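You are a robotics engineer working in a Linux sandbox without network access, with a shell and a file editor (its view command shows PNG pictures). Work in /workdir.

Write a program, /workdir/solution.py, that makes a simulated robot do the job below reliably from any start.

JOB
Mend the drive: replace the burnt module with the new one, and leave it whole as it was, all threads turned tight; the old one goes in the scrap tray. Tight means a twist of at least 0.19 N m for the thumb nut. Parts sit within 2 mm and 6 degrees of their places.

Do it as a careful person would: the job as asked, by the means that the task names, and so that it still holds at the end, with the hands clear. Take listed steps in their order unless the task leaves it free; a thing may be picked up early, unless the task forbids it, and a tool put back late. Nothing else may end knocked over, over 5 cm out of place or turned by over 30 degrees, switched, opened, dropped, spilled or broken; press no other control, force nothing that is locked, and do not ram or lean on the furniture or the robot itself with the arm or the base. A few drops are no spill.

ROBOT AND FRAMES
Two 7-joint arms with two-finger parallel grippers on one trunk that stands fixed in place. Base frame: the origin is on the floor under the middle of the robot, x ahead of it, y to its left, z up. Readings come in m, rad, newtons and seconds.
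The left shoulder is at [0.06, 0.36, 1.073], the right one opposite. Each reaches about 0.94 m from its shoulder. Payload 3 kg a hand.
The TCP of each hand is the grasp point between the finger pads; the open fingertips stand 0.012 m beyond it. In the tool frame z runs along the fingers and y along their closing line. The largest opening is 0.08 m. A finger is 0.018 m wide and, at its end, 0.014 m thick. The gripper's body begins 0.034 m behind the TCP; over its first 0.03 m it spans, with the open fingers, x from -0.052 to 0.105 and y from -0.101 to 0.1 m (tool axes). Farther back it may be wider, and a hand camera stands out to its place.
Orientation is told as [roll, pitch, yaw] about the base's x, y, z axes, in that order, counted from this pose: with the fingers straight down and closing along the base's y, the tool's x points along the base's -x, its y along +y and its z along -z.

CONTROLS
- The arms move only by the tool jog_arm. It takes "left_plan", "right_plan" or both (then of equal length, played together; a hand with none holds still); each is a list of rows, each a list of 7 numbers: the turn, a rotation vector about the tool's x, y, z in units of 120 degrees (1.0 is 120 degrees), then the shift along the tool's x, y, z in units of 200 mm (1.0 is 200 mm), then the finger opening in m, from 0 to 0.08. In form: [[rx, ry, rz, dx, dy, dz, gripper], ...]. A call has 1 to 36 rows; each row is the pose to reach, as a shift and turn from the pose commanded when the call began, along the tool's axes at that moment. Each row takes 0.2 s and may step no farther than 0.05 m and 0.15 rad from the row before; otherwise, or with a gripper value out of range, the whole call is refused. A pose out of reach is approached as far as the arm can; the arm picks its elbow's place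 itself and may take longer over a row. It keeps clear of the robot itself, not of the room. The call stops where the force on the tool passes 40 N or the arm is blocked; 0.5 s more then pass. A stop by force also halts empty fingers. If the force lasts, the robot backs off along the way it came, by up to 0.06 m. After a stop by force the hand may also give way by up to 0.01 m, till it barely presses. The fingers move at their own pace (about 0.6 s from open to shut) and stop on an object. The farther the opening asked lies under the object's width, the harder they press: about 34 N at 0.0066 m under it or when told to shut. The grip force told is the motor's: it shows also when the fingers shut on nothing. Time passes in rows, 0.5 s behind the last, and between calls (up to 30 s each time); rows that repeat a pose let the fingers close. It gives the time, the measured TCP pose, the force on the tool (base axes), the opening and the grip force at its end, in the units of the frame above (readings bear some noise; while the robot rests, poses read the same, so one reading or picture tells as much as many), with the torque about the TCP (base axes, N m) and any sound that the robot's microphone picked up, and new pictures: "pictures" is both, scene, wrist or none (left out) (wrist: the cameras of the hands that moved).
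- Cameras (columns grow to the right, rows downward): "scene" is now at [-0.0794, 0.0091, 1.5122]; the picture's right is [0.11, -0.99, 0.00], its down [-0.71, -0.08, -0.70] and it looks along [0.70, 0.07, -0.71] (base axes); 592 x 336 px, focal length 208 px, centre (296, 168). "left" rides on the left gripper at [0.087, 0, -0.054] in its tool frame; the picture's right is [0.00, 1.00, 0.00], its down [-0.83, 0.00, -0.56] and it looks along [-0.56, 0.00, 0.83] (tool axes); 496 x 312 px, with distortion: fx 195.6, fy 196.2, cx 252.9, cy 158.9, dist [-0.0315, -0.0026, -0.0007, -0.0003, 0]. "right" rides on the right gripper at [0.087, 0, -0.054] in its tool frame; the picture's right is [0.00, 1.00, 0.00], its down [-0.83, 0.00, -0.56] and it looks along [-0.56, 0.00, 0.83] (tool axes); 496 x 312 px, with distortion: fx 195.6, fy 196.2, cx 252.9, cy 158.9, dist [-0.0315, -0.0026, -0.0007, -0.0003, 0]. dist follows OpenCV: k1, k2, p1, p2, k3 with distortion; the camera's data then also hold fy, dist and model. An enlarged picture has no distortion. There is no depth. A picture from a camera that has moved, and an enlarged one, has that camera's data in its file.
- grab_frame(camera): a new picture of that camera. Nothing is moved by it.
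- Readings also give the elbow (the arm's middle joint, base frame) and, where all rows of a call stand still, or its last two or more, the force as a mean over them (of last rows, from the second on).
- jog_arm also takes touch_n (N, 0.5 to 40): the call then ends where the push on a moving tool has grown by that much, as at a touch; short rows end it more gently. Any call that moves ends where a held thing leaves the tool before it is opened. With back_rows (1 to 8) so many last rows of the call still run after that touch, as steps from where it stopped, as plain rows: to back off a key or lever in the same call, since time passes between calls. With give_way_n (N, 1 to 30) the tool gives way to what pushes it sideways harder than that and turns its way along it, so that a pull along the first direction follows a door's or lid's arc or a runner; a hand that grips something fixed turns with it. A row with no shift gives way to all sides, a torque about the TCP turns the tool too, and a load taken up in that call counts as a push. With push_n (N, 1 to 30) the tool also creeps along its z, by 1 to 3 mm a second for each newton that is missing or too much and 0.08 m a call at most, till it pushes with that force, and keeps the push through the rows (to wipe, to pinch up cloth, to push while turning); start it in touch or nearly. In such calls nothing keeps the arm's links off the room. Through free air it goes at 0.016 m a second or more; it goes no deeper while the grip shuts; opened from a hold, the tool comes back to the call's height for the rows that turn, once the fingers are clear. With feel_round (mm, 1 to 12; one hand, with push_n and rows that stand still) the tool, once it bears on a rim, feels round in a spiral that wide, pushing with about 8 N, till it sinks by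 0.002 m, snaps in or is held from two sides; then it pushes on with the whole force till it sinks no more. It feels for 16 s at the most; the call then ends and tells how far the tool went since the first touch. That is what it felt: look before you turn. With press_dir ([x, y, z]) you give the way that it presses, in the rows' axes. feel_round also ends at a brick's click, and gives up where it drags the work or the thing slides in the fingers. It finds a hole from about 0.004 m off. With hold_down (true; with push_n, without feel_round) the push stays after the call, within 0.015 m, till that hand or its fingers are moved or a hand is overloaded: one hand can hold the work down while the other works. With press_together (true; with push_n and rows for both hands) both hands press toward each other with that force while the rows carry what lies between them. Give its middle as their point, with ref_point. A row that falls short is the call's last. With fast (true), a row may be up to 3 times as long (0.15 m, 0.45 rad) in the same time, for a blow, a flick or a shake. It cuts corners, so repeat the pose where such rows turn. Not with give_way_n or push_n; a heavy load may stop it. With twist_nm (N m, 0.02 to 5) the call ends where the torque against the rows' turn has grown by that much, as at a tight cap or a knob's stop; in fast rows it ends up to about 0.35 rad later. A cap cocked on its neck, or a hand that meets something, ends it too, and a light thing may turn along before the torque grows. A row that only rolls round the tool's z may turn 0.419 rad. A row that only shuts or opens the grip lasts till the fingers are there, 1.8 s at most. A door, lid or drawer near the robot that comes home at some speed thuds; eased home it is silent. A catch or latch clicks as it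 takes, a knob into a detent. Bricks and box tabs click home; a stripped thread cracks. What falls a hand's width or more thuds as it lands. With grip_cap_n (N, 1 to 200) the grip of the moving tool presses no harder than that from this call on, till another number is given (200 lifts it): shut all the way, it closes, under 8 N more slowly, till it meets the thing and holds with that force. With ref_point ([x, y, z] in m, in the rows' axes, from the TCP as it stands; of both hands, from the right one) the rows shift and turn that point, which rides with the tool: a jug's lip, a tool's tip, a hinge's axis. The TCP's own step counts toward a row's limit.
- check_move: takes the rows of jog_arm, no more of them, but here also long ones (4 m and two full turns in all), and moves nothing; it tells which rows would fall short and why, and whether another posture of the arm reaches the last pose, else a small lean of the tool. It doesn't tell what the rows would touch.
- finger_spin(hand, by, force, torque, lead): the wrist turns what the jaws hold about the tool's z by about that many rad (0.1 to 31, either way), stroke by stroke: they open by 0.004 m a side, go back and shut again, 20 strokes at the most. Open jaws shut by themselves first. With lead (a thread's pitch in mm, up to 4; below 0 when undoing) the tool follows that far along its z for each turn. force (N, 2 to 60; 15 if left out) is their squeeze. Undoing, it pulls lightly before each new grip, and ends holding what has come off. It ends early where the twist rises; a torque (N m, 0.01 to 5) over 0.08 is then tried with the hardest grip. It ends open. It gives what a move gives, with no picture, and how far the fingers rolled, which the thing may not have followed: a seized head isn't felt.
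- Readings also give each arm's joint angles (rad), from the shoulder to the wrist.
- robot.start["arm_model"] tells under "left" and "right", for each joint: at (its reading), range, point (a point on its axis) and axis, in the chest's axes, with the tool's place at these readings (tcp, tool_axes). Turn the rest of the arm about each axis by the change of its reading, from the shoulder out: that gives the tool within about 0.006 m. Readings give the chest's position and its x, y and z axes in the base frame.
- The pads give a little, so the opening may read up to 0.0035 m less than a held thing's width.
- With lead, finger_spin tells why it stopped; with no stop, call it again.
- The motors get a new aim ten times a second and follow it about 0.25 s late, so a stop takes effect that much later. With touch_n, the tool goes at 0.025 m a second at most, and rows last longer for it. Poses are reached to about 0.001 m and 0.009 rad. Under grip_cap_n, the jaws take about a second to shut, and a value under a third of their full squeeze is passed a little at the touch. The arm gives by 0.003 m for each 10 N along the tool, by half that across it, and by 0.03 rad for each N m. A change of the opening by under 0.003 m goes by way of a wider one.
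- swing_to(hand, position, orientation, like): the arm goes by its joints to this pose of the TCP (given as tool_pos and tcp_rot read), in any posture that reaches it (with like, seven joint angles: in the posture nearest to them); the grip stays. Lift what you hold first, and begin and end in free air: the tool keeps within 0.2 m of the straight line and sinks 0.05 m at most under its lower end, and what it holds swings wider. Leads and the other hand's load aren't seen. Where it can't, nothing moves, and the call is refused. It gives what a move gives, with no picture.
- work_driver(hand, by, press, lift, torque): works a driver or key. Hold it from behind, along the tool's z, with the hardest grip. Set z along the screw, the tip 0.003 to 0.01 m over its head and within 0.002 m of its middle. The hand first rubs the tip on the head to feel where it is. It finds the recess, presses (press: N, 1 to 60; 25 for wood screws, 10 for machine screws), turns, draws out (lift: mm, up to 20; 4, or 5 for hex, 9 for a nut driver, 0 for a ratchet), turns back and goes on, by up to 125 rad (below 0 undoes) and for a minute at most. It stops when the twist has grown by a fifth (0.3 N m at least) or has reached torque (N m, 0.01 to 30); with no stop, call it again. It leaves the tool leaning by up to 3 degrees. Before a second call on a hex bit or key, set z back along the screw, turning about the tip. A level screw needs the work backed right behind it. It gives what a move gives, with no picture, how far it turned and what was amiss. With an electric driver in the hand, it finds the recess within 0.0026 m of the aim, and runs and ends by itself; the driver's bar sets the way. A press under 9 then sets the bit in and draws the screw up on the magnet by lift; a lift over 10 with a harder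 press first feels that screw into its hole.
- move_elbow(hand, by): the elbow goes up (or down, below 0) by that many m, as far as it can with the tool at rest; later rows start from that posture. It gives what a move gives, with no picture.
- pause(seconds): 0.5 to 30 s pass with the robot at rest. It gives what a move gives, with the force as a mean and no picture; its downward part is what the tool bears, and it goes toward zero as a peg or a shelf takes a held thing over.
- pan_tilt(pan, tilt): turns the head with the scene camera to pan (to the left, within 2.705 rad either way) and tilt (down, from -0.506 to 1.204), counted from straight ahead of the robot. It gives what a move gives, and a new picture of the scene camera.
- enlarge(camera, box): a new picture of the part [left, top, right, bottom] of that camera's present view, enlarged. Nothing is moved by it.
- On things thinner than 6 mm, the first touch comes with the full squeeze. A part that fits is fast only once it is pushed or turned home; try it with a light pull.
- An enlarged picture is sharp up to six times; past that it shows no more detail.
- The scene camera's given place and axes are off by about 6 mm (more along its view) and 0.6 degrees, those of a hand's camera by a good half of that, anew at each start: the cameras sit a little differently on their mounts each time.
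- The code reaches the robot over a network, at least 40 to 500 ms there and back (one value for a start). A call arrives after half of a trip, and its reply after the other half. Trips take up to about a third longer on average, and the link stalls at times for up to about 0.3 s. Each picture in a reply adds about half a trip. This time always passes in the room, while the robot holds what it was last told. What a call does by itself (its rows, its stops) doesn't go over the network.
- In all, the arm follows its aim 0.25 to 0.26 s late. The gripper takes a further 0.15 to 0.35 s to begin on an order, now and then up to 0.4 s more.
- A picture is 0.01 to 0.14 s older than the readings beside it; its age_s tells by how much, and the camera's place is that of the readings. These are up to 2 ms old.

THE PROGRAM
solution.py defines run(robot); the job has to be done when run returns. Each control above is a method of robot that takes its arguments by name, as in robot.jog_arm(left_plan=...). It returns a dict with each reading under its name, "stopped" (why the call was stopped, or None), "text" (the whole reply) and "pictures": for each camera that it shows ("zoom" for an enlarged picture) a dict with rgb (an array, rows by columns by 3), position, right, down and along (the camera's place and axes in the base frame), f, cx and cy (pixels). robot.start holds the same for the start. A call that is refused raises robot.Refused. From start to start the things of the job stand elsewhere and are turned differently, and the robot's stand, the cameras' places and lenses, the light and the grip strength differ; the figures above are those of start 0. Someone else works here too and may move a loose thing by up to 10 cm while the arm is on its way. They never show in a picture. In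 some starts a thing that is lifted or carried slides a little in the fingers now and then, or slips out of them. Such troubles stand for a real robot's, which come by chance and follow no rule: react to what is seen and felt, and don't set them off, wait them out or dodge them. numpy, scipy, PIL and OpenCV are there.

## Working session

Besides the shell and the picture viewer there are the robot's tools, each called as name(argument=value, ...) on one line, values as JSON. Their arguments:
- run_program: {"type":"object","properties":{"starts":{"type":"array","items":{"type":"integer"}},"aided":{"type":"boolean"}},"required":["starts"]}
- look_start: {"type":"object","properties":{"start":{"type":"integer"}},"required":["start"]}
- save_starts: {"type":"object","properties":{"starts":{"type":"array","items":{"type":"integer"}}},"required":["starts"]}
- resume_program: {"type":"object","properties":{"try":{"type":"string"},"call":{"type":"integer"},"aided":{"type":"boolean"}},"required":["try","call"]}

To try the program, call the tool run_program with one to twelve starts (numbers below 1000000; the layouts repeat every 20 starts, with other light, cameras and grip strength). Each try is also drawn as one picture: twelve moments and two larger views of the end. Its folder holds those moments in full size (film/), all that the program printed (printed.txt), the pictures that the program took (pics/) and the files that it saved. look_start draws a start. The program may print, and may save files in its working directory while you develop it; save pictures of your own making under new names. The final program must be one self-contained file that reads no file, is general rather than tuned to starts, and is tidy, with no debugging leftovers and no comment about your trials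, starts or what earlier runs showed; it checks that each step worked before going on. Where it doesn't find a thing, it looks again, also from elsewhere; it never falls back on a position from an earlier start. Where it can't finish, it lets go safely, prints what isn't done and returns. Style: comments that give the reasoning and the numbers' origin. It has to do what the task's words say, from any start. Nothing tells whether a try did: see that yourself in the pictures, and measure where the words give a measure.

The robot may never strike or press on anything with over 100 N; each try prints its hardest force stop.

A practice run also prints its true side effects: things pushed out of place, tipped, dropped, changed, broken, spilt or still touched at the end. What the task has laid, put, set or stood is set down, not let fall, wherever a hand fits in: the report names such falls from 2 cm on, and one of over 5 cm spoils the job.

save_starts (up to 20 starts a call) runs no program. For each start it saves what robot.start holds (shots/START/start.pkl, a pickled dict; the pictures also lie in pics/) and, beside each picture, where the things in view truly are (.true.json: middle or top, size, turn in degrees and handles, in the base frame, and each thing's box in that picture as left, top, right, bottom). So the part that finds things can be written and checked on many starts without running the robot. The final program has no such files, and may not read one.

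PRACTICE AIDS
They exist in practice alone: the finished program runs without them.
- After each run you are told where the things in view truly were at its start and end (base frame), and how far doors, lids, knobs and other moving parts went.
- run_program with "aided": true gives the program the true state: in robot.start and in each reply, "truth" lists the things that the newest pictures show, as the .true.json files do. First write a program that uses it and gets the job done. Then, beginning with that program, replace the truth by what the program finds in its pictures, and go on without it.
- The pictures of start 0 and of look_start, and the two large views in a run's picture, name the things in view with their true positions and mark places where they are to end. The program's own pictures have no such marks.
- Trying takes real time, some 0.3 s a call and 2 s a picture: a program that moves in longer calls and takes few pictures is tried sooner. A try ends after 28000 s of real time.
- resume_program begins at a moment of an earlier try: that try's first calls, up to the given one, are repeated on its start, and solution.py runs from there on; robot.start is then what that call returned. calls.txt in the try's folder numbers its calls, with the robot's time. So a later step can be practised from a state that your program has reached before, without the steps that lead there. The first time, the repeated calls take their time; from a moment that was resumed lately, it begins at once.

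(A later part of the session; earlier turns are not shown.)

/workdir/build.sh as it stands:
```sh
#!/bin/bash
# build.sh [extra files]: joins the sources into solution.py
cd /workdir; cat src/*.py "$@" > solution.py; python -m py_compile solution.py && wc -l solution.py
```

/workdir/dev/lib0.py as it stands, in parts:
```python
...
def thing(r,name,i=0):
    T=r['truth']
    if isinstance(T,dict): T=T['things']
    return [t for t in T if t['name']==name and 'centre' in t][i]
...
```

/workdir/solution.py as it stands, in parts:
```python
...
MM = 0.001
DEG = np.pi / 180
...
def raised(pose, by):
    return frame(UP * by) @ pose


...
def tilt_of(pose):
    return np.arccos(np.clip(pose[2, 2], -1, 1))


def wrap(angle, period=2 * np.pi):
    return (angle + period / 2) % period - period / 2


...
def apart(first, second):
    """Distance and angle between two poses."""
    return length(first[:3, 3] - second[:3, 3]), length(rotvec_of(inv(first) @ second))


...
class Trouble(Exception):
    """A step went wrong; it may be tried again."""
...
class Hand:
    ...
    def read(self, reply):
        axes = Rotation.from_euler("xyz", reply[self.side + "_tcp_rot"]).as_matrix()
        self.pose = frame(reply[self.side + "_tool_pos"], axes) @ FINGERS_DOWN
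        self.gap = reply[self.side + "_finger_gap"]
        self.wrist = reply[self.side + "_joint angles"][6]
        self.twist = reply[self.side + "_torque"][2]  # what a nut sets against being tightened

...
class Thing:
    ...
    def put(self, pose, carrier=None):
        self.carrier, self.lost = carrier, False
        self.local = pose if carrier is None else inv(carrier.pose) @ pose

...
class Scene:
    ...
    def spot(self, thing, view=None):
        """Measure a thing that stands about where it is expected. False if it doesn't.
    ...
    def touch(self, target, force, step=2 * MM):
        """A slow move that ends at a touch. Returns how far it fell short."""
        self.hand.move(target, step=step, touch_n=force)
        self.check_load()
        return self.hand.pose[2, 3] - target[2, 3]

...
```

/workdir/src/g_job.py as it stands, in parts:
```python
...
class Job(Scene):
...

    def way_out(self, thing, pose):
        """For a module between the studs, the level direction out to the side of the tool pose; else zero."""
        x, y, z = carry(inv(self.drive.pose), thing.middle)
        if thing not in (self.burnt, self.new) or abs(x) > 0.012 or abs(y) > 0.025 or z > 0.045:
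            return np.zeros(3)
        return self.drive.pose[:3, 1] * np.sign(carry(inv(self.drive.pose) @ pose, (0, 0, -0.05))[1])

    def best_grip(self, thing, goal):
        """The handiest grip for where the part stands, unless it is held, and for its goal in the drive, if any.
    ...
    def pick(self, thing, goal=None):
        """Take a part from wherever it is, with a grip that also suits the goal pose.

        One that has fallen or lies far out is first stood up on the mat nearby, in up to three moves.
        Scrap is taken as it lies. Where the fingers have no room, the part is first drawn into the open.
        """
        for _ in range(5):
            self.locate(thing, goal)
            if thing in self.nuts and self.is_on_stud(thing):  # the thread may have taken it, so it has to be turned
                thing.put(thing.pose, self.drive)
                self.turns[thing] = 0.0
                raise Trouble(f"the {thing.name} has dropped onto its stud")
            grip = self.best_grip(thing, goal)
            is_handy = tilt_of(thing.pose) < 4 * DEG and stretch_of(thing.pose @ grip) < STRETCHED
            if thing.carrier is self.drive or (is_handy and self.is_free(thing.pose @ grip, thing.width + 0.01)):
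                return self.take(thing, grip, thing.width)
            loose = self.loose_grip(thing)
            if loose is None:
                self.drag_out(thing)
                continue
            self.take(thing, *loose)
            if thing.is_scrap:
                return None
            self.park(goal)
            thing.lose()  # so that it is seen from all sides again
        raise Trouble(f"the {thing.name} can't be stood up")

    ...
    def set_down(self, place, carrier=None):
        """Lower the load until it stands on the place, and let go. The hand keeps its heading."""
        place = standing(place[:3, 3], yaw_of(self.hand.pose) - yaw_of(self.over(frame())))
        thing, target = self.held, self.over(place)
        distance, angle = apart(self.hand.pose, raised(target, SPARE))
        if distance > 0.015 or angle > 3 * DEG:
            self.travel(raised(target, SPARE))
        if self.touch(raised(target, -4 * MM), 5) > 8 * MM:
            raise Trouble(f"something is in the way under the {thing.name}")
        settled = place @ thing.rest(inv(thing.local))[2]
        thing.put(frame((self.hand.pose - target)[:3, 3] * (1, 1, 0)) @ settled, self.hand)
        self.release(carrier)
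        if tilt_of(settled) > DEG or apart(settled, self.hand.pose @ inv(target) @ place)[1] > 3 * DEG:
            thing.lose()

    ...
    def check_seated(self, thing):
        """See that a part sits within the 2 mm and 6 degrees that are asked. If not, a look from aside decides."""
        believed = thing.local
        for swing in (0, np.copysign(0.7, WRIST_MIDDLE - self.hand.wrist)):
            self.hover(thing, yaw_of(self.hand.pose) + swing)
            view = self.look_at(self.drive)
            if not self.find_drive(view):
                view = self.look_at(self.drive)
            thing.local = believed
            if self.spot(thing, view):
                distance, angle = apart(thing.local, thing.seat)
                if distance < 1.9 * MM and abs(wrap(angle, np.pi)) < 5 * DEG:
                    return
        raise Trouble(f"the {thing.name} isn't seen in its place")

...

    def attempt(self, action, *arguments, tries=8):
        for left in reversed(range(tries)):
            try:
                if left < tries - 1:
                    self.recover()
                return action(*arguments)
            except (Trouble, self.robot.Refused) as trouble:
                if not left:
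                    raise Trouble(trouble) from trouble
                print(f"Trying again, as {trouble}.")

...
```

```bash
cd /workdir; cp -r src old/src_c14; python - <<'E'
p='src/g_job.py'; s=open(p).read()
def rep(a,b):
    global s
    assert s.count(a)==1,(a,s.count(a)); s=s.replace(a,b)
rep('''        if self.touch(raised(target, -4 * MM), 5) > 8 * MM:
            raise Trouble(f"something is in the way under''','''        doubt = 4 * MM if tilt_of(target) > 155 * DEG else 9 * MM  # a load held aslant is measured less well
        if self.touch(raised(target, -4 * MM), 5) > 4 * MM + doubt:
            raise Trouble(f"something is in the way under''')
rep('''    def way_out(self, thing, pose):''','''    def is_seated(self, thing):
        """Whether a part is within the 2 mm and 6 degrees of its place that are asked."""
        distance, angle = apart(thing.pose, self.drive.pose @ thing.seat)
        return distance < 1.9 * MM and abs(wrap(angle, np.pi)) < 5 * DEG

    def way_out(self, thing, pose):''')
rep('''            grip = self.best_grip(thing, goal)
            is_handy''','''            if self.is_seated(thing):  # it may have dropped into its place, where only the usual grip has room
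                thing.put(thing.pose, self.drive)
            grip = self.best_grip(thing, goal)
            is_handy''')
rep('''        """See that a part sits within the 2 mm and 6 degrees that are asked. If not, a look from aside decides."""''',
    '''        """See that a part sits in its place. If it doesn't seem to, a look from aside decides."""''')
rep('''            if self.spot(thing, view):
                distance, angle = apart(thing.local, thing.seat)
                if distance < 1.9 * MM and abs(wrap(angle, np.pi)) < 5 * DEG:
                    return
''','''            if self.spot(thing, view) and self.is_seated(thing):
                return
''')
rep("def attempt(self, action, *arguments, tries=8):","def attempt(self, action, *arguments, tries=12):")
open(p,'w').write(s)
E
./build.sh; grep -n "open(\|truth\|INJECT\|builtins\|_wrap\|pickle\|imwrite\|\.save(" solution.py; sed -n 1,45p solution.py; grep -n "class Thing" -A75 solution.py
```

```text
1973 solution.py
1413:    def ways_into_open(self, thing):
1441:        for way in self.ways_into_open(thing)[:60]:
"""Mend the motor drive with the left arm.

Order of work: both thumb nuts off, guard, fan and heat sink lifted from the studs and set aside,
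the burnt module into the scrap tray, the new one into the socket, the stack back on, both nuts tight.

Everything is found by fitting the things' edges to pictures of the hand's camera. That camera is first
calibrated on the drive, since it sits some mm off its told place and the holes leave only 0.5 mm.
"""
from collections import namedtuple
from functools import lru_cache

import cv2
import numpy as np
from scipy.spatial.transform import Rotation

MM = 0.001
DEG = np.pi / 180
UP = np.array([0.0, 0.0, 1.0])
BENCH = 0.740  # height of the mat, as the fingertips touch it


# ---------------------------------------------------------------- frames (4 x 4 matrices)

def frame(position=(0, 0, 0), axes=None):
    pose = np.eye(4)
    pose[:3, 3] = position
    if axes is not None:
        pose[:3, :3] = axes
    return pose


def turn(rotvec):
    return frame(axes=Rotation.from_rotvec(rotvec).as_matrix())


def standing(position, yaw):
    return frame(position) @ turn(UP * yaw)


def raised(pose, by):
    return frame(UP * by) @ pose


def carry(pose, points):
    return np.asarray(points) @ pose[:3, :3].T + pose[:3, 3]
679:class Thing:
680-    """Something of the job. Its pose is kept relative to its carrier: the drive, the tray, the hand or none."""
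681-
682-    def __init__(self, name, shape, size, colours, symmetry=2):
683-        self.name, self.shape, self.size = name, shape, np.array(size) * MM
684-        self.colours = self.top_colours = colours
685-        self.symmetry = symmetry  # how often it looks the same in a full turn; 0 if it is round
686-        self.carrier, self.local, self.lost = None, None, False
687-
688-    @property
689-    def pose(self):
690-        return self.local if self.carrier is None else self.carrier.pose @ self.local
691-
692-    @property
693-    def middle(self):
694-        return carry(self.pose, UP * self.size[2] / 2)
695-
696-    def put(self, pose, carrier=None):
697-        self.carrier, self.lost = carrier, False
698-        self.local = pose if carrier is None else inv(carrier.pose) @ pose
699-
700-    def lose(self):
701-        self.put(self.pose)
702-        self.lost = True
703-
704-    def filling(self, step):
705-        """Points all through its box, in its own frame."""
706-        xs, ys, zs = (np.linspace(-side / 2, side / 2, 2 + int(side / step)) for side in self.size)
707-        return grid(xs, ys, zs + self.size[2] / 2)
708-
709-    @lru_cache(maxsize=1000)
710-    def laid(self, heading, angle):
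711-        """Its pose when tipped by angle about a level axis of its own (in degrees), resting on the origin."""
712-        tipped = turn(np.array([np.cos(heading * DEG), np.sin(heading * DEG), 0]) * angle * DEG) @ frame(-UP * self.size[2] / 2)
713-        return raised(tipped, -self.shape.lowest(tipped))
714-
715-
716-class Part(Thing):
717-    """A thing that the hand takes. seat is its place in the drive, grips are tool poses in its own frame.
718-
719-    The pads hold it by its core: length and width, and lower and upper end, in mm.
720-    """
721-
722-    def __init__(self, name, shape, size, colours, seat, grips, core, symmetry=2):
723-        super().__init__(name, shape, size, colours, symmetry)
724-        self.seat, self.grips, self.core = seat, grips, np.array(core) * MM
725-        self.width, self.is_scrap = self.core[0], False  # scrap may lie upside down
726-
727-    def loose_grips(self):
728-        """Grips for it however it lies: (tool pose in its frame, width between the pads, area held in m2)."""
729-        pad = grid(spread(8 * MM, 2 * MM), [0], np.arange(-5, 12, 2) * MM)
730-        dx, dy, low, high = self.core
731-        holds = []  # a frame between two faces with y across them, the faces' size, and their distance
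732-        for quarter in np.arange(0, 4, 1 if self.symmetry else 0.25):
733-            face, width = ((dy, dx) if quarter % 2 else (dx, dy)) if self.symmetry else (dx / 2, dx)
734-            holds.append((standing(UP * (low + high) / 2, quarter * np.pi / 2), (face, high - low), width))
735-        for side in (-1, 1):  # by top and foot, for one that stands on its side next to something
736-            holds.append((frame(UP * self.size[2] / 2) @ turn((side * np.pi / 2, 0, 0)),
737-                          (dx, dy) if self.symmetry else (dx / 2, dx / 2), self.size[2]))
738-        for middle, face, width in holds:
739-            half, slope = np.array(face) / 2, np.arcsin(np.clip((self.pose @ middle)[2, 1], -1, 1))
740-            if abs(slope) > 20 * DEG:
741-                continue
742-            for lean in np.array([-55, -50, -40, -25, -10, 0, 10, 20, 30, 35]) * DEG:
743-                axes = (inv(self.pose @ middle) @ tool((0, 0, 0), yaw_of(self.pose @ middle), lean, slope))[:3, :3]
744-                for bite in grid(spread(half[0] + 4 * MM, 4 * MM), [0], spread(half[1] + 4 * MM, 2 * MM)):
745-                    grip = frame(bite, axes) @ frame((0, 0, -8 * MM))
746-                    area = np.all(np.abs(carry(grip, pad)[:, ::2]) < half, 1).sum() * (2 * MM) ** 2
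747-                    if area > 45 * MM ** 2:
748-                        yield middle @ grip, width, area
749-
750-    def rest(self, grip):
751-        """How it is best set down from a grip: (cost, its pose as it touches z = 0, its pose once it has settled).
752-
753-        The hand leans by some 80 degrees in all before it meets the bench, and a part tips the last 10 by
754-        itself. So it gets a quarter turn nearer to upright each time. Each quarter that is left costs 1.
```

run_program(starts=[600,601,602,603,604,605,606,607,608,609,610,611], aided=false)

```text
start 600: the program ran to its end; ended at 735 s after 427 calls; force stops 0; side effects: none; picture: runs/059_start600/film.png
truly, at the start (base frame, m): motor drive middle [0.812, 0.095, 0.787], turned -140.0 degrees; new module middle [0.564, -0.011, 0.755], turned -38.0 degrees; drive heat sink middle [0.812, 0.094, 0.786], turned -140.0 degrees; drive fan middle [0.812, 0.094, 0.805], turned -140.0 degrees; finger guard middle [0.812, 0.095, 0.818], turned -140.0 degrees; thumb nut middle [0.84, 0.118, 0.83], turned -140.0 degrees; thumb nut middle [0.785, 0.071, 0.83], turned -140.0 degrees; scrap tray top [0.672, -0.05, 0.744], turned -135.0 degrees; spares plate middle [0.564, -0.011, 0.744], turned -128.0 degrees; scrap tray middle [0.672, -0.05, 0.752], turned -135.0 degrees
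truly, at the end (base frame, m): motor drive middle [0.792, 0.1, 0.787], turned -138.0 degrees; new module middle [0.792, 0.1, 0.767], turned -138.0 degrees; drive heat sink middle [0.792, 0.1, 0.786], turned -138.0 degrees; drive fan middle [0.792, 0.1, 0.805], turned -138.0 degrees; finger guard middle [0.792, 0.1, 0.818], turned -138.0 degrees; thumb nut middle [0.819, 0.124, 0.83], turned 89.0 degrees; thumb nut middle [0.765, 0.076, 0.83], turned 139.0 degrees; burnt module middle [0.674, -0.051, 0.751], turned -134.0 degrees; scrap tray top [0.672, -0.05, 0.744], turned -135.0 degrees; spares plate middle [0.564, -0.011, 0.744], turned -128.0 degrees; scrap tray middle [0.672, -0.05, 0.752], turned -135.0 degrees
The drive is mended, both nuts are tight and the burnt module lies in the scrap tray.

start 601: the program ran to its end; ended at 716 s after 427 calls; force stops 0; side effects: none; picture: runs/059_start601/film.png
truly, at the start (base frame, m): motor drive middle [0.649, 0.241, 0.787], turned -163.0 degrees; new module middle [0.38, 0.078, 0.755], turned -38.0 degrees; drive heat sink middle [0.649, 0.24, 0.786], turned -163.0 degrees; drive fan middle [0.649, 0.24, 0.805], turned -163.0 degrees; finger guard middle [0.649, 0.241, 0.818], turned -163.0 degrees; thumb nut middle [0.683, 0.251, 0.83], turned -163.0 degrees; thumb nut middle [0.615, 0.23, 0.83], turned -163.0 degrees; scrap tray top [0.617, 0.023, 0.744], turned -25.0 degrees; scrap tray middle [0.617, 0.023, 0.752], turned -25.0 degrees; motor drive leaflet middle [0.798, -0.049, 0.873], turned -135.0 degrees; spares plate middle [0.38, 0.078, 0.744], turned -128.0 degrees
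truly, at the end (base frame, m): motor drive middle [0.642, 0.243, 0.787], turned -163.0 degrees; new module middle [0.642, 0.243, 0.767], turned -163.0 degrees; drive heat sink middle [0.642, 0.242, 0.786], turned -163.0 degrees; drive fan middle [0.642, 0.243, 0.805], turned -163.0 degrees; finger guard middle [0.642, 0.243, 0.818], turned -163.0 degrees; thumb nut middle [0.676, 0.253, 0.83], turned 50.0 degrees; thumb nut middle [0.608, 0.232, 0.83], turned 65.0 degrees; burnt module middle [0.618, 0.022, 0.751], turned 155.0 degrees; scrap tray top [0.617, 0.023, 0.744], turned -25.0 degrees; spares plate middle [0.38, 0.078, 0.744], turned -128.0 degrees; scrap tray middle [0.617, 0.023, 0.752], turned -25.0 degrees
The drive is mended, both nuts are tight and the burnt module lies in the scrap tray.

start 602: the program ran to its end; ended at 766 s after 424 calls; force stops 0; side effects: none; picture: runs/059_start602/film.png
truly, at the start (base frame, m): motor drive middle [0.66, 0.193, 0.787], turned -119.0 degrees; new module middle [0.415, 0.03, 0.755], turned -27.0 degrees; drive heat sink middle [0.66, 0.193, 0.786], turned -119.0 degrees; drive fan middle [0.66, 0.193, 0.805], turned -119.0 degrees; finger guard middle [0.66, 0.193, 0.818], turned -119.0 degrees; thumb nut middle [0.677, 0.225, 0.83], turned -119.0 degrees; thumb nut middle [0.643, 0.162, 0.83], turned -119.0 degrees; burnt module middle [0.66, 0.193, 0.767], turned -119.0 degrees; scrap tray top [0.53, -0.05, 0.744], turned -135.0 degrees; scrap tray middle [0.53, -0.05, 0.752], turned -135.0 degrees; motor drive leaflet middle [0.814, -0.012, 0.873], turned -136.0 degrees; spares plate middle [0.415, 0.03, 0.744], turned -117.0 degrees
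truly, at the end (base frame, m): motor drive middle [0.656, 0.194, 0.787], turned -119.0 degrees; drive heat sink middle [0.656, 0.193, 0.786], turned -119.0 degrees; drive fan middle [0.656, 0.194, 0.805], turned -119.0 degrees; finger guard middle [0.655, 0.193, 0.818], turned -119.0 degrees; thumb nut middle [0.673, 0.225, 0.83], turned -42.0 degrees; thumb nut middle [0.638, 0.162, 0.83], turned -164.0 degrees; burnt module middle [0.531, -0.05, 0.751], turned -150.0 degrees; scrap tray top [0.53, -0.05, 0.744], turned -135.0 degrees; spares plate middle [0.415, 0.03, 0.744], turned -117.0 degrees; scrap tray middle [0.53, -0.05, 0.752], turned -135.0 degrees
The drive is mended, both nuts are tight and the burnt module lies in the scrap tray.

start 603: the program ran to its end; ended at 978 s after 481 calls; force stops 0; side effects: none; picture: runs/059_start603/film.png
truly, at the start (base frame, m): motor drive middle [0.768, 0.138, 0.787], turned -129.0 degrees; new module middle [0.445, 0.008, 0.755], turned -60.0 degrees; drive heat sink middle [0.768, 0.138, 0.786], turned -129.0 degrees; drive fan middle [0.768, 0.138, 0.805], turned -129.0 degrees; finger guard middle [0.768, 0.138, 0.818], turned -129.0 degrees; thumb nut middle [0.791, 0.166, 0.83], turned -129.0 degrees; thumb nut middle [0.746, 0.11, 0.83], turned -129.0 degrees; scrap tray top [0.558, -0.093, 0.744], turned 166.0 degrees; scrap tray middle [0.558, -0.093, 0.752], turned 166.0 degrees; motor drive leaflet middle [0.798, -0.119, 0.873], turned -135.0 degrees; spares plate middle [0.445, 0.008, 0.744], turned -150.0 degrees
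truly, at the end (base frame, m): motor drive middle [0.766, 0.139, 0.787], turned -128.0 degrees; drive heat sink middle [0.767, 0.138, 0.786], turned -128.0 degrees; drive fan middle [0.767, 0.139, 0.805], turned -128.0 degrees; finger guard middle [0.766, 0.139, 0.818], turned -128.0 degrees; thumb nut middle [0.789, 0.167, 0.83], turned 91.0 degrees; thumb nut middle [0.744, 0.11, 0.83], turned -126.0 degrees; burnt module middle [0.558, -0.094, 0.751], turned -179.0 degrees; scrap tray top [0.558, -0.093, 0.744], turned 166.0 degrees; spares plate middle [0.445, 0.008, 0.744], turned -150.0 degrees; placer nozzle middle [0.868, 0.371, 0.769], turned -135.0 degrees; mini reel middle [0.919, 0.285, 0.793], turned -135.0 degrees; scrap tray middle [0.558, -0.093, 0.752], turned 166.0 degrees
Trying again, as the second nut slipped out of the fingers.
The drive is mended, both nuts are tight and the burnt module lies in the scrap tray.

start 604: the program ran to its end; ended at 709 s after 426 calls; force stops 0; side effects: none; picture: runs/059_start604/film.png
truly, at the start (base frame, m): motor drive middle [0.663, 0.245, 0.787], turned -129.0 degrees; new module middle [0.35, 0.107, 0.755], turned -57.0 degrees; drive heat sink middle [0.663, 0.245, 0.786], turned -129.0 degrees; drive fan middle [0.663, 0.245, 0.805], turned -129.0 degrees; finger guard middle [0.663, 0.245, 0.818], turned -129.0 degrees; thumb nut middle [0.686, 0.273, 0.83], turned -129.0 degrees; thumb nut middle [0.64, 0.217, 0.83], turned -129.0 degrees; scrap tray top [0.575, -0.011, 0.744], turned -77.0 degrees; spares plate middle [0.35, 0.107, 0.744], turned -147.0 degrees; scrap tray middle [0.575, -0.011, 0.752], turned -77.0 degrees
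truly, at the end (base frame, m): motor drive middle [0.656, 0.248, 0.787], turned -131.0 degrees; new module middle [0.656, 0.248, 0.767], turned -131.0 degrees; drive heat sink middle [0.656, 0.248, 0.786], turned -131.0 degrees; drive fan middle [0.656, 0.248, 0.805], turned -131.0 degrees; finger guard middle [0.656, 0.248, 0.818], turned -131.0 degrees; thumb nut middle [0.68, 0.275, 0.83], turned 96.0 degrees; thumb nut middle [0.633, 0.221, 0.83], turned 148.0 degrees; burnt module middle [0.573, -0.008, 0.751], turned -84.0 degrees; scrap tray top [0.575, -0.011, 0.744], turned -77.0 degrees; spares plate middle [0.35, 0.107, 0.744], turned -147.0 degrees; scrap tray middle [0.575, -0.011, 0.752], turned -77.0 degrees
The drive is mended, both nuts are tight and the burnt module lies in the scrap tray.

start 605: the program ran to its end; ended at 716 s after 402 calls; force stops 0; side effects: none; picture: runs/059_start605/film.png
truly, at the start (base frame, m): motor drive middle [0.745, 0.137, 0.787], turned -90.0 degrees; new module middle [0.505, -0.022, 0.755], turned -41.0 degrees; drive heat sink middle [0.745, 0.137, 0.786], turned -90.0 degrees; drive fan middle [0.745, 0.137, 0.805], turned -90.0 degrees; finger guard middle [0.745, 0.137, 0.818], turned -90.0 degrees; thumb nut middle [0.745, 0.173, 0.83], turned -90.0 degrees; thumb nut middle [0.745, 0.101, 0.83], turned -90.0 degrees; scrap tray top [0.601, -0.12, 0.744], turned -135.0 degrees; scrap tray middle [0.601, -0.12, 0.752], turned -135.0 degrees; spares plate middle [0.505, -0.022, 0.744], turned -131.0 degrees; motor drive leaflet middle [0.874, -0.086, 0.873], turned -134.0 degrees
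truly, at the end (base frame, m): motor drive middle [0.74, 0.136, 0.787], turned -94.0 degrees; new module middle [0.74, 0.136, 0.767], turned -94.0 degrees; drive heat sink middle [0.74, 0.136, 0.786], turned -94.0 degrees; drive fan middle [0.74, 0.136, 0.805], turned -94.0 degrees; finger guard middle [0.741, 0.136, 0.818], turned -94.0 degrees; thumb nut middle [0.743, 0.172, 0.83], turned 134.0 degrees; thumb nut middle [0.738, 0.1, 0.83], turned -33.0 degrees; burnt module middle [0.602, -0.121, 0.751], turned -135.0 degrees; scrap tray top [0.601, -0.12, 0.744], turned -135.0 degrees; spares plate middle [0.505, -0.022, 0.744], turned -131.0 degrees
The drive is mended, both nuts are tight and the burnt module lies in the scrap tray.

start 606: the program ran to its end; ended at 922 s after 502 calls; force stops 0; side effects: none; picture: runs/059_start606/film.png
truly, at the start (base frame, m): motor drive middle [0.667, 0.054, 0.787], turned -160.0 degrees; new module middle [0.523, -0.071, 0.755], turned -32.0 degrees; drive heat sink middle [0.667, 0.054, 0.786], turned -160.0 degrees; drive fan middle [0.667, 0.054, 0.805], turned -160.0 degrees; finger guard middle [0.667, 0.054, 0.818], turned -160.0 degrees; thumb nut middle [0.701, 0.066, 0.83], turned -160.0 degrees; thumb nut middle [0.633, 0.041, 0.83], turned -160.0 degrees; scrap tray top [0.601, -0.191, 0.744], turned -135.0 degrees; scrap tray middle [0.601, -0.191, 0.752], turned -135.0 degrees; spares plate middle [0.523, -0.071, 0.744], turned -122.0 degrees; motor drive leaflet middle [0.88, -0.172, 0.873], turned -137.0 degrees; placer nozzle middle [0.938, 0.3, 0.769], turned -135.0 degrees
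truly, at the end (base frame, m): motor drive middle [0.667, 0.053, 0.787], turned -149.0 degrees; drive heat sink middle [0.668, 0.053, 0.786], turned -149.0 degrees; drive fan middle [0.668, 0.053, 0.805], turned -149.0 degrees; finger guard middle [0.667, 0.053, 0.818], turned -149.0 degrees; thumb nut middle [0.698, 0.072, 0.83], turned -5.0 degrees; thumb nut middle [0.637, 0.034, 0.83], turned -82.0 degrees; burnt module middle [0.601, -0.189, 0.751], turned -135.0 degrees; scrap tray top [0.601, -0.191, 0.744], turned -135.0 degrees; spares plate middle [0.523, -0.071, 0.744], turned -122.0 degrees
Trying again, as the second nut slipped out of the fingers.
Trying again, as the second nut has dropped onto its stud.
Trying again, as the second nut slipped out of the fingers.
The drive is mended, both nuts are tight and the burnt module lies in the scrap tray.

start 607: the program ran to its end; ended at 777 s after 445 calls; force stops 0; side effects: none; picture: runs/059_start607/film.png
truly, at the start (base frame, m): motor drive middle [0.64, 0.216, 0.787], turned -133.0 degrees; new module middle [0.394, 0.021, 0.755], turned -50.0 degrees; drive heat sink middle [0.641, 0.216, 0.786], turned -133.0 degrees; drive fan middle [0.641, 0.216, 0.805], turned -133.0 degrees; finger guard middle [0.64, 0.216, 0.818], turned -133.0 degrees; thumb nut middle [0.665, 0.242, 0.83], turned -133.0 degrees; thumb nut middle [0.616, 0.19, 0.83], turned -133.0 degrees; scrap tray top [0.527, -0.084, 0.744], turned -148.0 degrees; motor drive leaflet middle [0.808, -0.059, 0.873], turned -134.0 degrees; scrap tray middle [0.527, -0.084, 0.752], turned -148.0 degrees; spares plate middle [0.394, 0.021, 0.744], turned -140.0 degrees
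truly, at the end (base frame, m): motor drive middle [0.637, 0.217, 0.787], turned -133.0 degrees; new module middle [0.637, 0.218, 0.767], turned -133.0 degrees; drive heat sink middle [0.637, 0.217, 0.786], turned -133.0 degrees; drive fan middle [0.637, 0.217, 0.805], turned -133.0 degrees; finger guard middle [0.637, 0.217, 0.818], turned -133.0 degrees; thumb nut middle [0.661, 0.244, 0.83], turned 95.0 degrees; thumb nut middle [0.612, 0.191, 0.83], turned 147.0 degrees; burnt module middle [0.527, -0.083, 0.751], turned -147.0 degrees; scrap tray top [0.527, -0.084, 0.744], turned -148.0 degrees; spares plate middle [0.394, 0.021, 0.744], turned -140.0 degrees
Trying again, as the new module slipped out of the fingers.
The drive is mended, both nuts are tight and the burnt module lies in the scrap tray.

start 608: the program ran to its end; ended at 815 s after 448 calls; force stops 0; side effects: none; picture: runs/059_start608/film.png
truly, at the start (base frame, m): motor drive middle [0.77, 0.065, 0.787], turned -123.0 degrees; new module middle [0.488, -0.151, 0.755], turned -44.0 degrees; drive heat sink middle [0.77, 0.065, 0.786], turned -123.0 degrees; drive fan middle [0.77, 0.065, 0.805], turned -123.0 degrees; finger guard middle [0.77, 0.065, 0.818], turned -123.0 degrees; thumb nut middle [0.79, 0.095, 0.83], turned -123.0 degrees; thumb nut middle [0.75, 0.035, 0.83], turned -123.0 degrees; scrap tray top [0.614, -0.188, 0.744], turned 66.0 degrees; scrap tray middle [0.614, -0.188, 0.752], turned 66.0 degrees; spares plate middle [0.488, -0.151, 0.744], turned -134.0 degrees; motor drive leaflet middle [0.833, -0.226, 0.873], turned -135.0 degrees
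truly, at the end (base frame, m): motor drive middle [0.768, 0.066, 0.787], turned -122.0 degrees; new module middle [0.768, 0.066, 0.767], turned -123.0 degrees; drive heat sink middle [0.768, 0.066, 0.786], turned -122.0 degrees; drive fan middle [0.768, 0.066, 0.805], turned -122.0 degrees; finger guard middle [0.768, 0.066, 0.818], turned -122.0 degrees; thumb nut middle [0.787, 0.097, 0.83], turned 90.0 degrees; thumb nut middle [0.749, 0.036, 0.83], turned -85.0 degrees; burnt module middle [0.619, -0.188, 0.751], turned -114.0 degrees; scrap tray top [0.614, -0.188, 0.744], turned 66.0 degrees; placer nozzle middle [0.903, 0.265, 0.769], turned -135.0 degrees
Trying again, as the first nut slipped out of the fingers.
The drive is mended, both nuts are tight and the burnt module lies in the scrap tray.

start 609: the program ran to its end; ended at 778 s after 412 calls; force stops 0; side effects: none; picture: runs/059_start609/film.png
truly, at the start (base frame, m): motor drive middle [0.703, 0.079, 0.787], turned -150.0 degrees; new module middle [0.437, -0.018, 0.755], turned -57.0 degrees; drive heat sink middle [0.703, 0.079, 0.786], turned -150.0 degrees; drive fan middle [0.703, 0.079, 0.805], turned -150.0 degrees; finger guard middle [0.703, 0.079, 0.818], turned -150.0 degrees; thumb nut middle [0.734, 0.097, 0.83], turned -150.0 degrees; thumb nut middle [0.672, 0.06, 0.83], turned -150.0 degrees; scrap tray top [0.546, -0.086, 0.744], turned 171.0 degrees; motor drive leaflet middle [0.747, -0.146, 0.873], turned -135.0 degrees; scrap tray middle [0.546, -0.086, 0.752], turned 171.0 degrees; spares plate middle [0.437, -0.018, 0.744], turned -147.0 degrees
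truly, at the end (base frame, m): motor drive middle [0.702, 0.08, 0.787], turned -148.0 degrees; new module middle [0.702, 0.08, 0.767], turned -148.0 degrees; drive heat sink middle [0.702, 0.08, 0.786], turned -148.0 degrees; drive fan middle [0.702, 0.08, 0.805], turned -148.0 degrees; finger guard middle [0.702, 0.08, 0.818], turned -148.0 degrees; thumb nut middle [0.732, 0.099, 0.83], turned 85.0 degrees; thumb nut middle [0.671, 0.061, 0.83], turned -84.0 degrees; burnt module middle [0.546, -0.086, 0.751], turned 171.0 degrees; scrap tray top [0.546, -0.086, 0.744], turned 171.0 degrees; spares plate middle [0.437, -0.018, 0.744], turned -147.0 degrees; scrap tray middle [0.546, -0.086, 0.752], turned 171.0 degrees
The drive is mended, both nuts are tight and the burnt module lies in the scrap tray.

start 610: the program ran to its end; ended at 963 s after 475 calls; force stops 0; side effects: none; picture: runs/059_start610/film.png
truly, at the start (base frame, m): motor drive middle [0.701, 0.069, 0.787], turned -134.0 degrees; new module middle [0.439, -0.028, 0.755], turned -44.0 degrees; drive heat sink middle [0.701, 0.069, 0.786], turned -134.0 degrees; drive fan middle [0.701, 0.069, 0.805], turned -134.0 degrees; finger guard middle [0.701, 0.069, 0.818], turned -134.0 degrees; thumb nut middle [0.726, 0.095, 0.83], turned -134.0 degrees; thumb nut middle [0.677, 0.043, 0.83], turned -134.0 degrees; scrap tray top [0.601, -0.12, 0.744], turned -135.0 degrees; scrap tray middle [0.601, -0.12, 0.752], turned -135.0 degrees; motor drive leaflet middle [0.84, -0.134, 0.873], turned -135.0 degrees; spares plate middle [0.439, -0.028, 0.744], turned -134.0 degrees
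truly, at the end (base frame, m): motor drive middle [0.694, 0.072, 0.787], turned -133.0 degrees; new module middle [0.694, 0.071, 0.767], turned -133.0 degrees; drive heat sink middle [0.694, 0.072, 0.786], turned -133.0 degrees; drive fan middle [0.694, 0.072, 0.805], turned -133.0 degrees; finger guard middle [0.694, 0.072, 0.818], turned -133.0 degrees; thumb nut middle [0.718, 0.098, 0.83], turned 86.0 degrees; thumb nut middle [0.67, 0.045, 0.83], turned 15.0 degrees; burnt module middle [0.602, -0.129, 0.751], turned -150.0 degrees; scrap tray top [0.6, -0.133, 0.744], turned -136.0 degrees; spares plate middle [0.439, -0.028, 0.744], turned -134.0 degrees
Trying again, as the first nut slipped out of the fingers.
The drive is mended, both nuts are tight and the burnt module lies in the scrap tray.

start 611: the program ran to its end; ended at 820 s after 413 calls; force stops 0; side effects: none; picture: runs/059_start611/film.png
truly, at the start (base frame, m): motor drive middle [0.597, 0.07, 0.787], turned -163.0 degrees; new module middle [0.355, -0.074, 0.755], turned -54.0 degrees; drive heat sink middle [0.597, 0.07, 0.786], turned -163.0 degrees; drive fan middle [0.597, 0.07, 0.805], turned -163.0 degrees; finger guard middle [0.597, 0.07, 0.818], turned -163.0 degrees; thumb nut middle [0.632, 0.081, 0.83], turned -163.0 degrees; thumb nut middle [0.563, 0.059, 0.83], turned -163.0 degrees; scrap tray top [0.561, -0.139, 0.744], turned -13.0 degrees; motor drive leaflet middle [0.832, -0.15, 0.873], turned -133.0 degrees; scrap tray middle [0.561, -0.139, 0.752], turned -13.0 degrees
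truly, at the end (base frame, m): motor drive middle [0.596, 0.068, 0.787], turned -163.0 degrees; new module middle [0.596, 0.067, 0.767], turned -163.0 degrees; drive heat sink middle [0.596, 0.067, 0.786], turned -163.0 degrees; drive fan middle [0.596, 0.068, 0.805], turned -163.0 degrees; finger guard middle [0.596, 0.068, 0.818], turned -163.0 degrees; thumb nut middle [0.63, 0.078, 0.83], turned 35.0 degrees; thumb nut middle [0.562, 0.057, 0.83], turned 134.0 degrees; burnt module middle [0.56, -0.14, 0.751], turned 167.0 degrees; scrap tray top [0.561, -0.139, 0.744], turned -13.0 degrees; spares plate middle [0.355, -0.074, 0.744], turned -144.0 degrees
The drive is mended, both nuts are tight and the burnt module lies in the scrap tray.
```

```bash
cd /workdir; cp solution.py old/final_c15a.py; ls runs/059_start602; ls runs/059_start602/film; tail -25 runs/059_start602/calls.txt | cut -c1-260; cat tw.sh; cat mont.py | head -30
```

```text
calls.txt
film
film.png
pics
printed.txt
solution.py
00_0s.png
01_55s.png
02_90s.png
03_119s.png
04_153s.png
05_196s.png
06_258s.png
07_321s.png
08_398s.png
09_493s.png
10_647s.png
11_766s.png
400 737.1 s jog_arm
401 737.9 s jog_arm
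402 738.8 s jog_arm
403 740.0 s jog_arm
404 741.0 s jog_arm
405 741.7 s jog_arm
406 742.5 s jog_arm
407 743.4 s jog_arm
408 744.2 s jog_arm
409 745.0 s jog_arm
410 745.8 s jog_arm
411 746.6 s jog_arm
412 747.4 s jog_arm
413 748.2 s jog_arm
414 749.1 s jog_arm
415 749.9 s jog_arm
416 750.7 s jog_arm
417 751.5 s jog_arm
418 753.1 s jog_arm
419 754.5 s jog_arm
420 756.1 s jog_arm
421 756.2 s enlarge
422 761.5 s jog_arm
423 761.6 s enlarge
424 765.8 s jog_arm
#!/bin/bash
# tw.sh RUNPREFIX : troubles, turns and twists
for r in runs/$1*; do echo "== $r"; awk '/TROUBLE|< turns|SWEEP|PRINT [^T]|PRINT The|ELBOW|Traceback/ {print substr($0,1,420)} /> wring/ {w=1; printf "  wring:"} w && /jog/ { if ($0 ~ /rz0.(12|05)/) {match($0,/Tz [-0-9.]+/); t=substr($0,RSTART+3,RLENGTH-3); match($0,/gap [0-9.]+/); printf " %s", t; g=substr($0,RSTART,RLENGTH)} else {w=0; print " " g} }' $r/log.txt | sed -E 's/ +/ /g'; done
import sys,cv2,numpy as np
out=sys.argv[1]; cols=int(sys.argv[2]); sc=float(sys.argv[3]); fs=sys.argv[4:]
ims=[cv2.imread(f) for f in fs]
ims=[cv2.resize(i,None,fx=sc,fy=sc,interpolation=cv2.INTER_CUBIC if sc>1 else cv2.INTER_AREA) for i in ims]
h=max(i.shape[0] for i in ims); w=max(i.shape[1] for i in ims)
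rows=(len(ims)+cols-1)//cols
M=np.zeros((rows*h,cols*w,3),np.uint8)
for k,i in enumerate(ims):
    M[k//cols*h:k//cols*h+i.shape[0],k%cols*w:k%cols*w+i.shape[1]]=i
    cv2.putText(M,fs[k].split('/')[-1][:-4],(k%cols*w+3,k//cols*h+12),0,0.4,(0,255,255),1)
cv2.imwrite(out,M)
```

View /workdir/runs/059_start606/film.png

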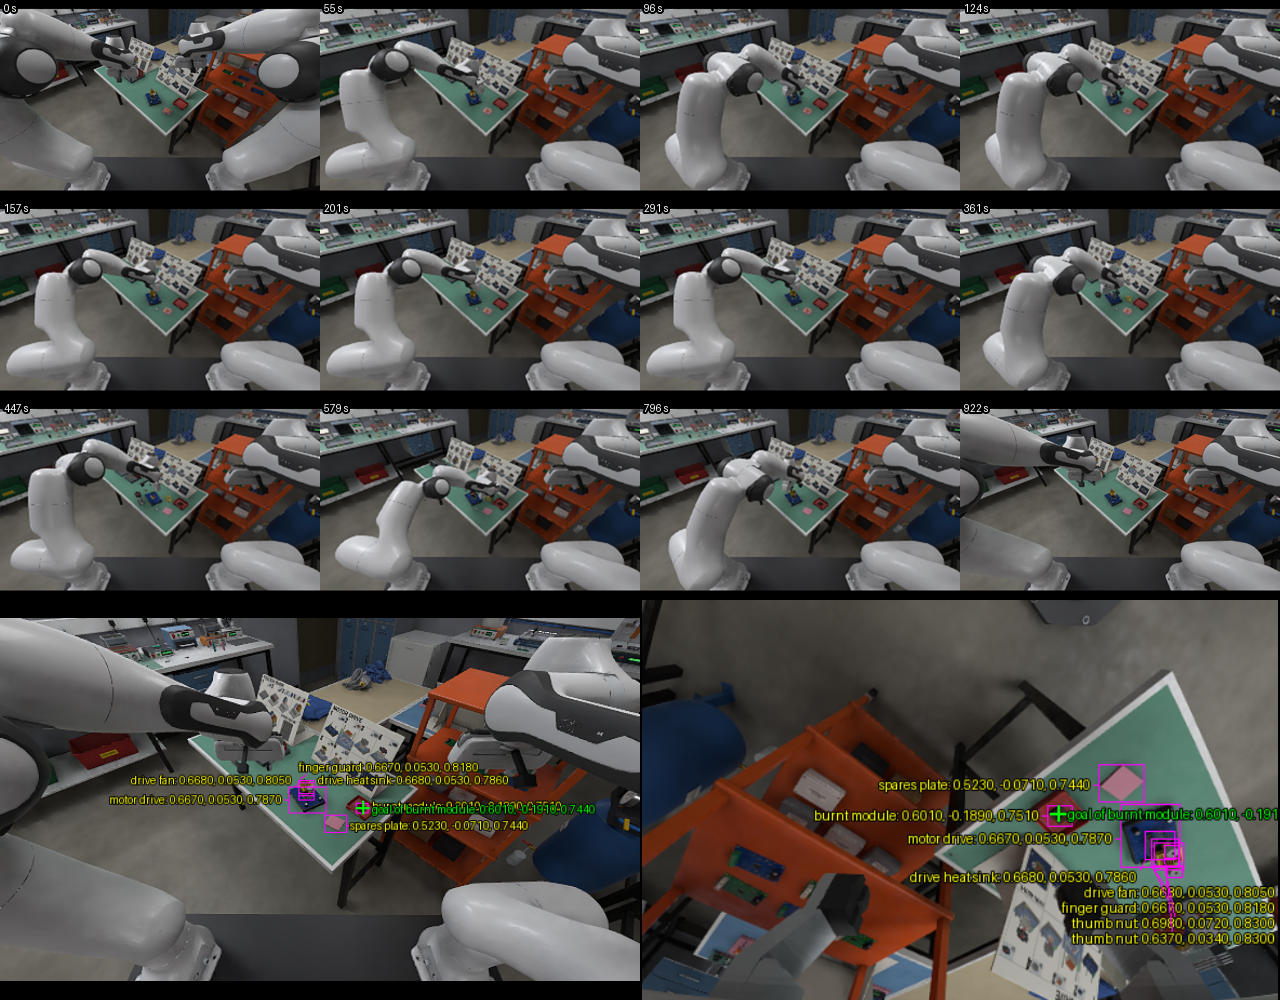

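```bash
cd /workdir; ls runs/059_start602/pics | head -8; ls runs/059_start602/pics/*.png | wc -l; python mont.py v/end059.png 4 0.7 $(for s in 600 601 602 603 604 605 606 607 608 609 610 611; do ls runs/059_start$s/pics/*.png | tail -1; done); for s in 602 603 606; do ls runs/059_start$s/pics/*.png | wc -l; done; python mont.py v/m602.png 8 0.36 $(ls runs/059_start602/pics/*.png | sed -n 24,55p)
```

```text
000_left.json
000_left.png
000_right.json
000_right.png
000_scene.json
000_scene.png
003_left.json
003_left.png
86
86
98
97
```

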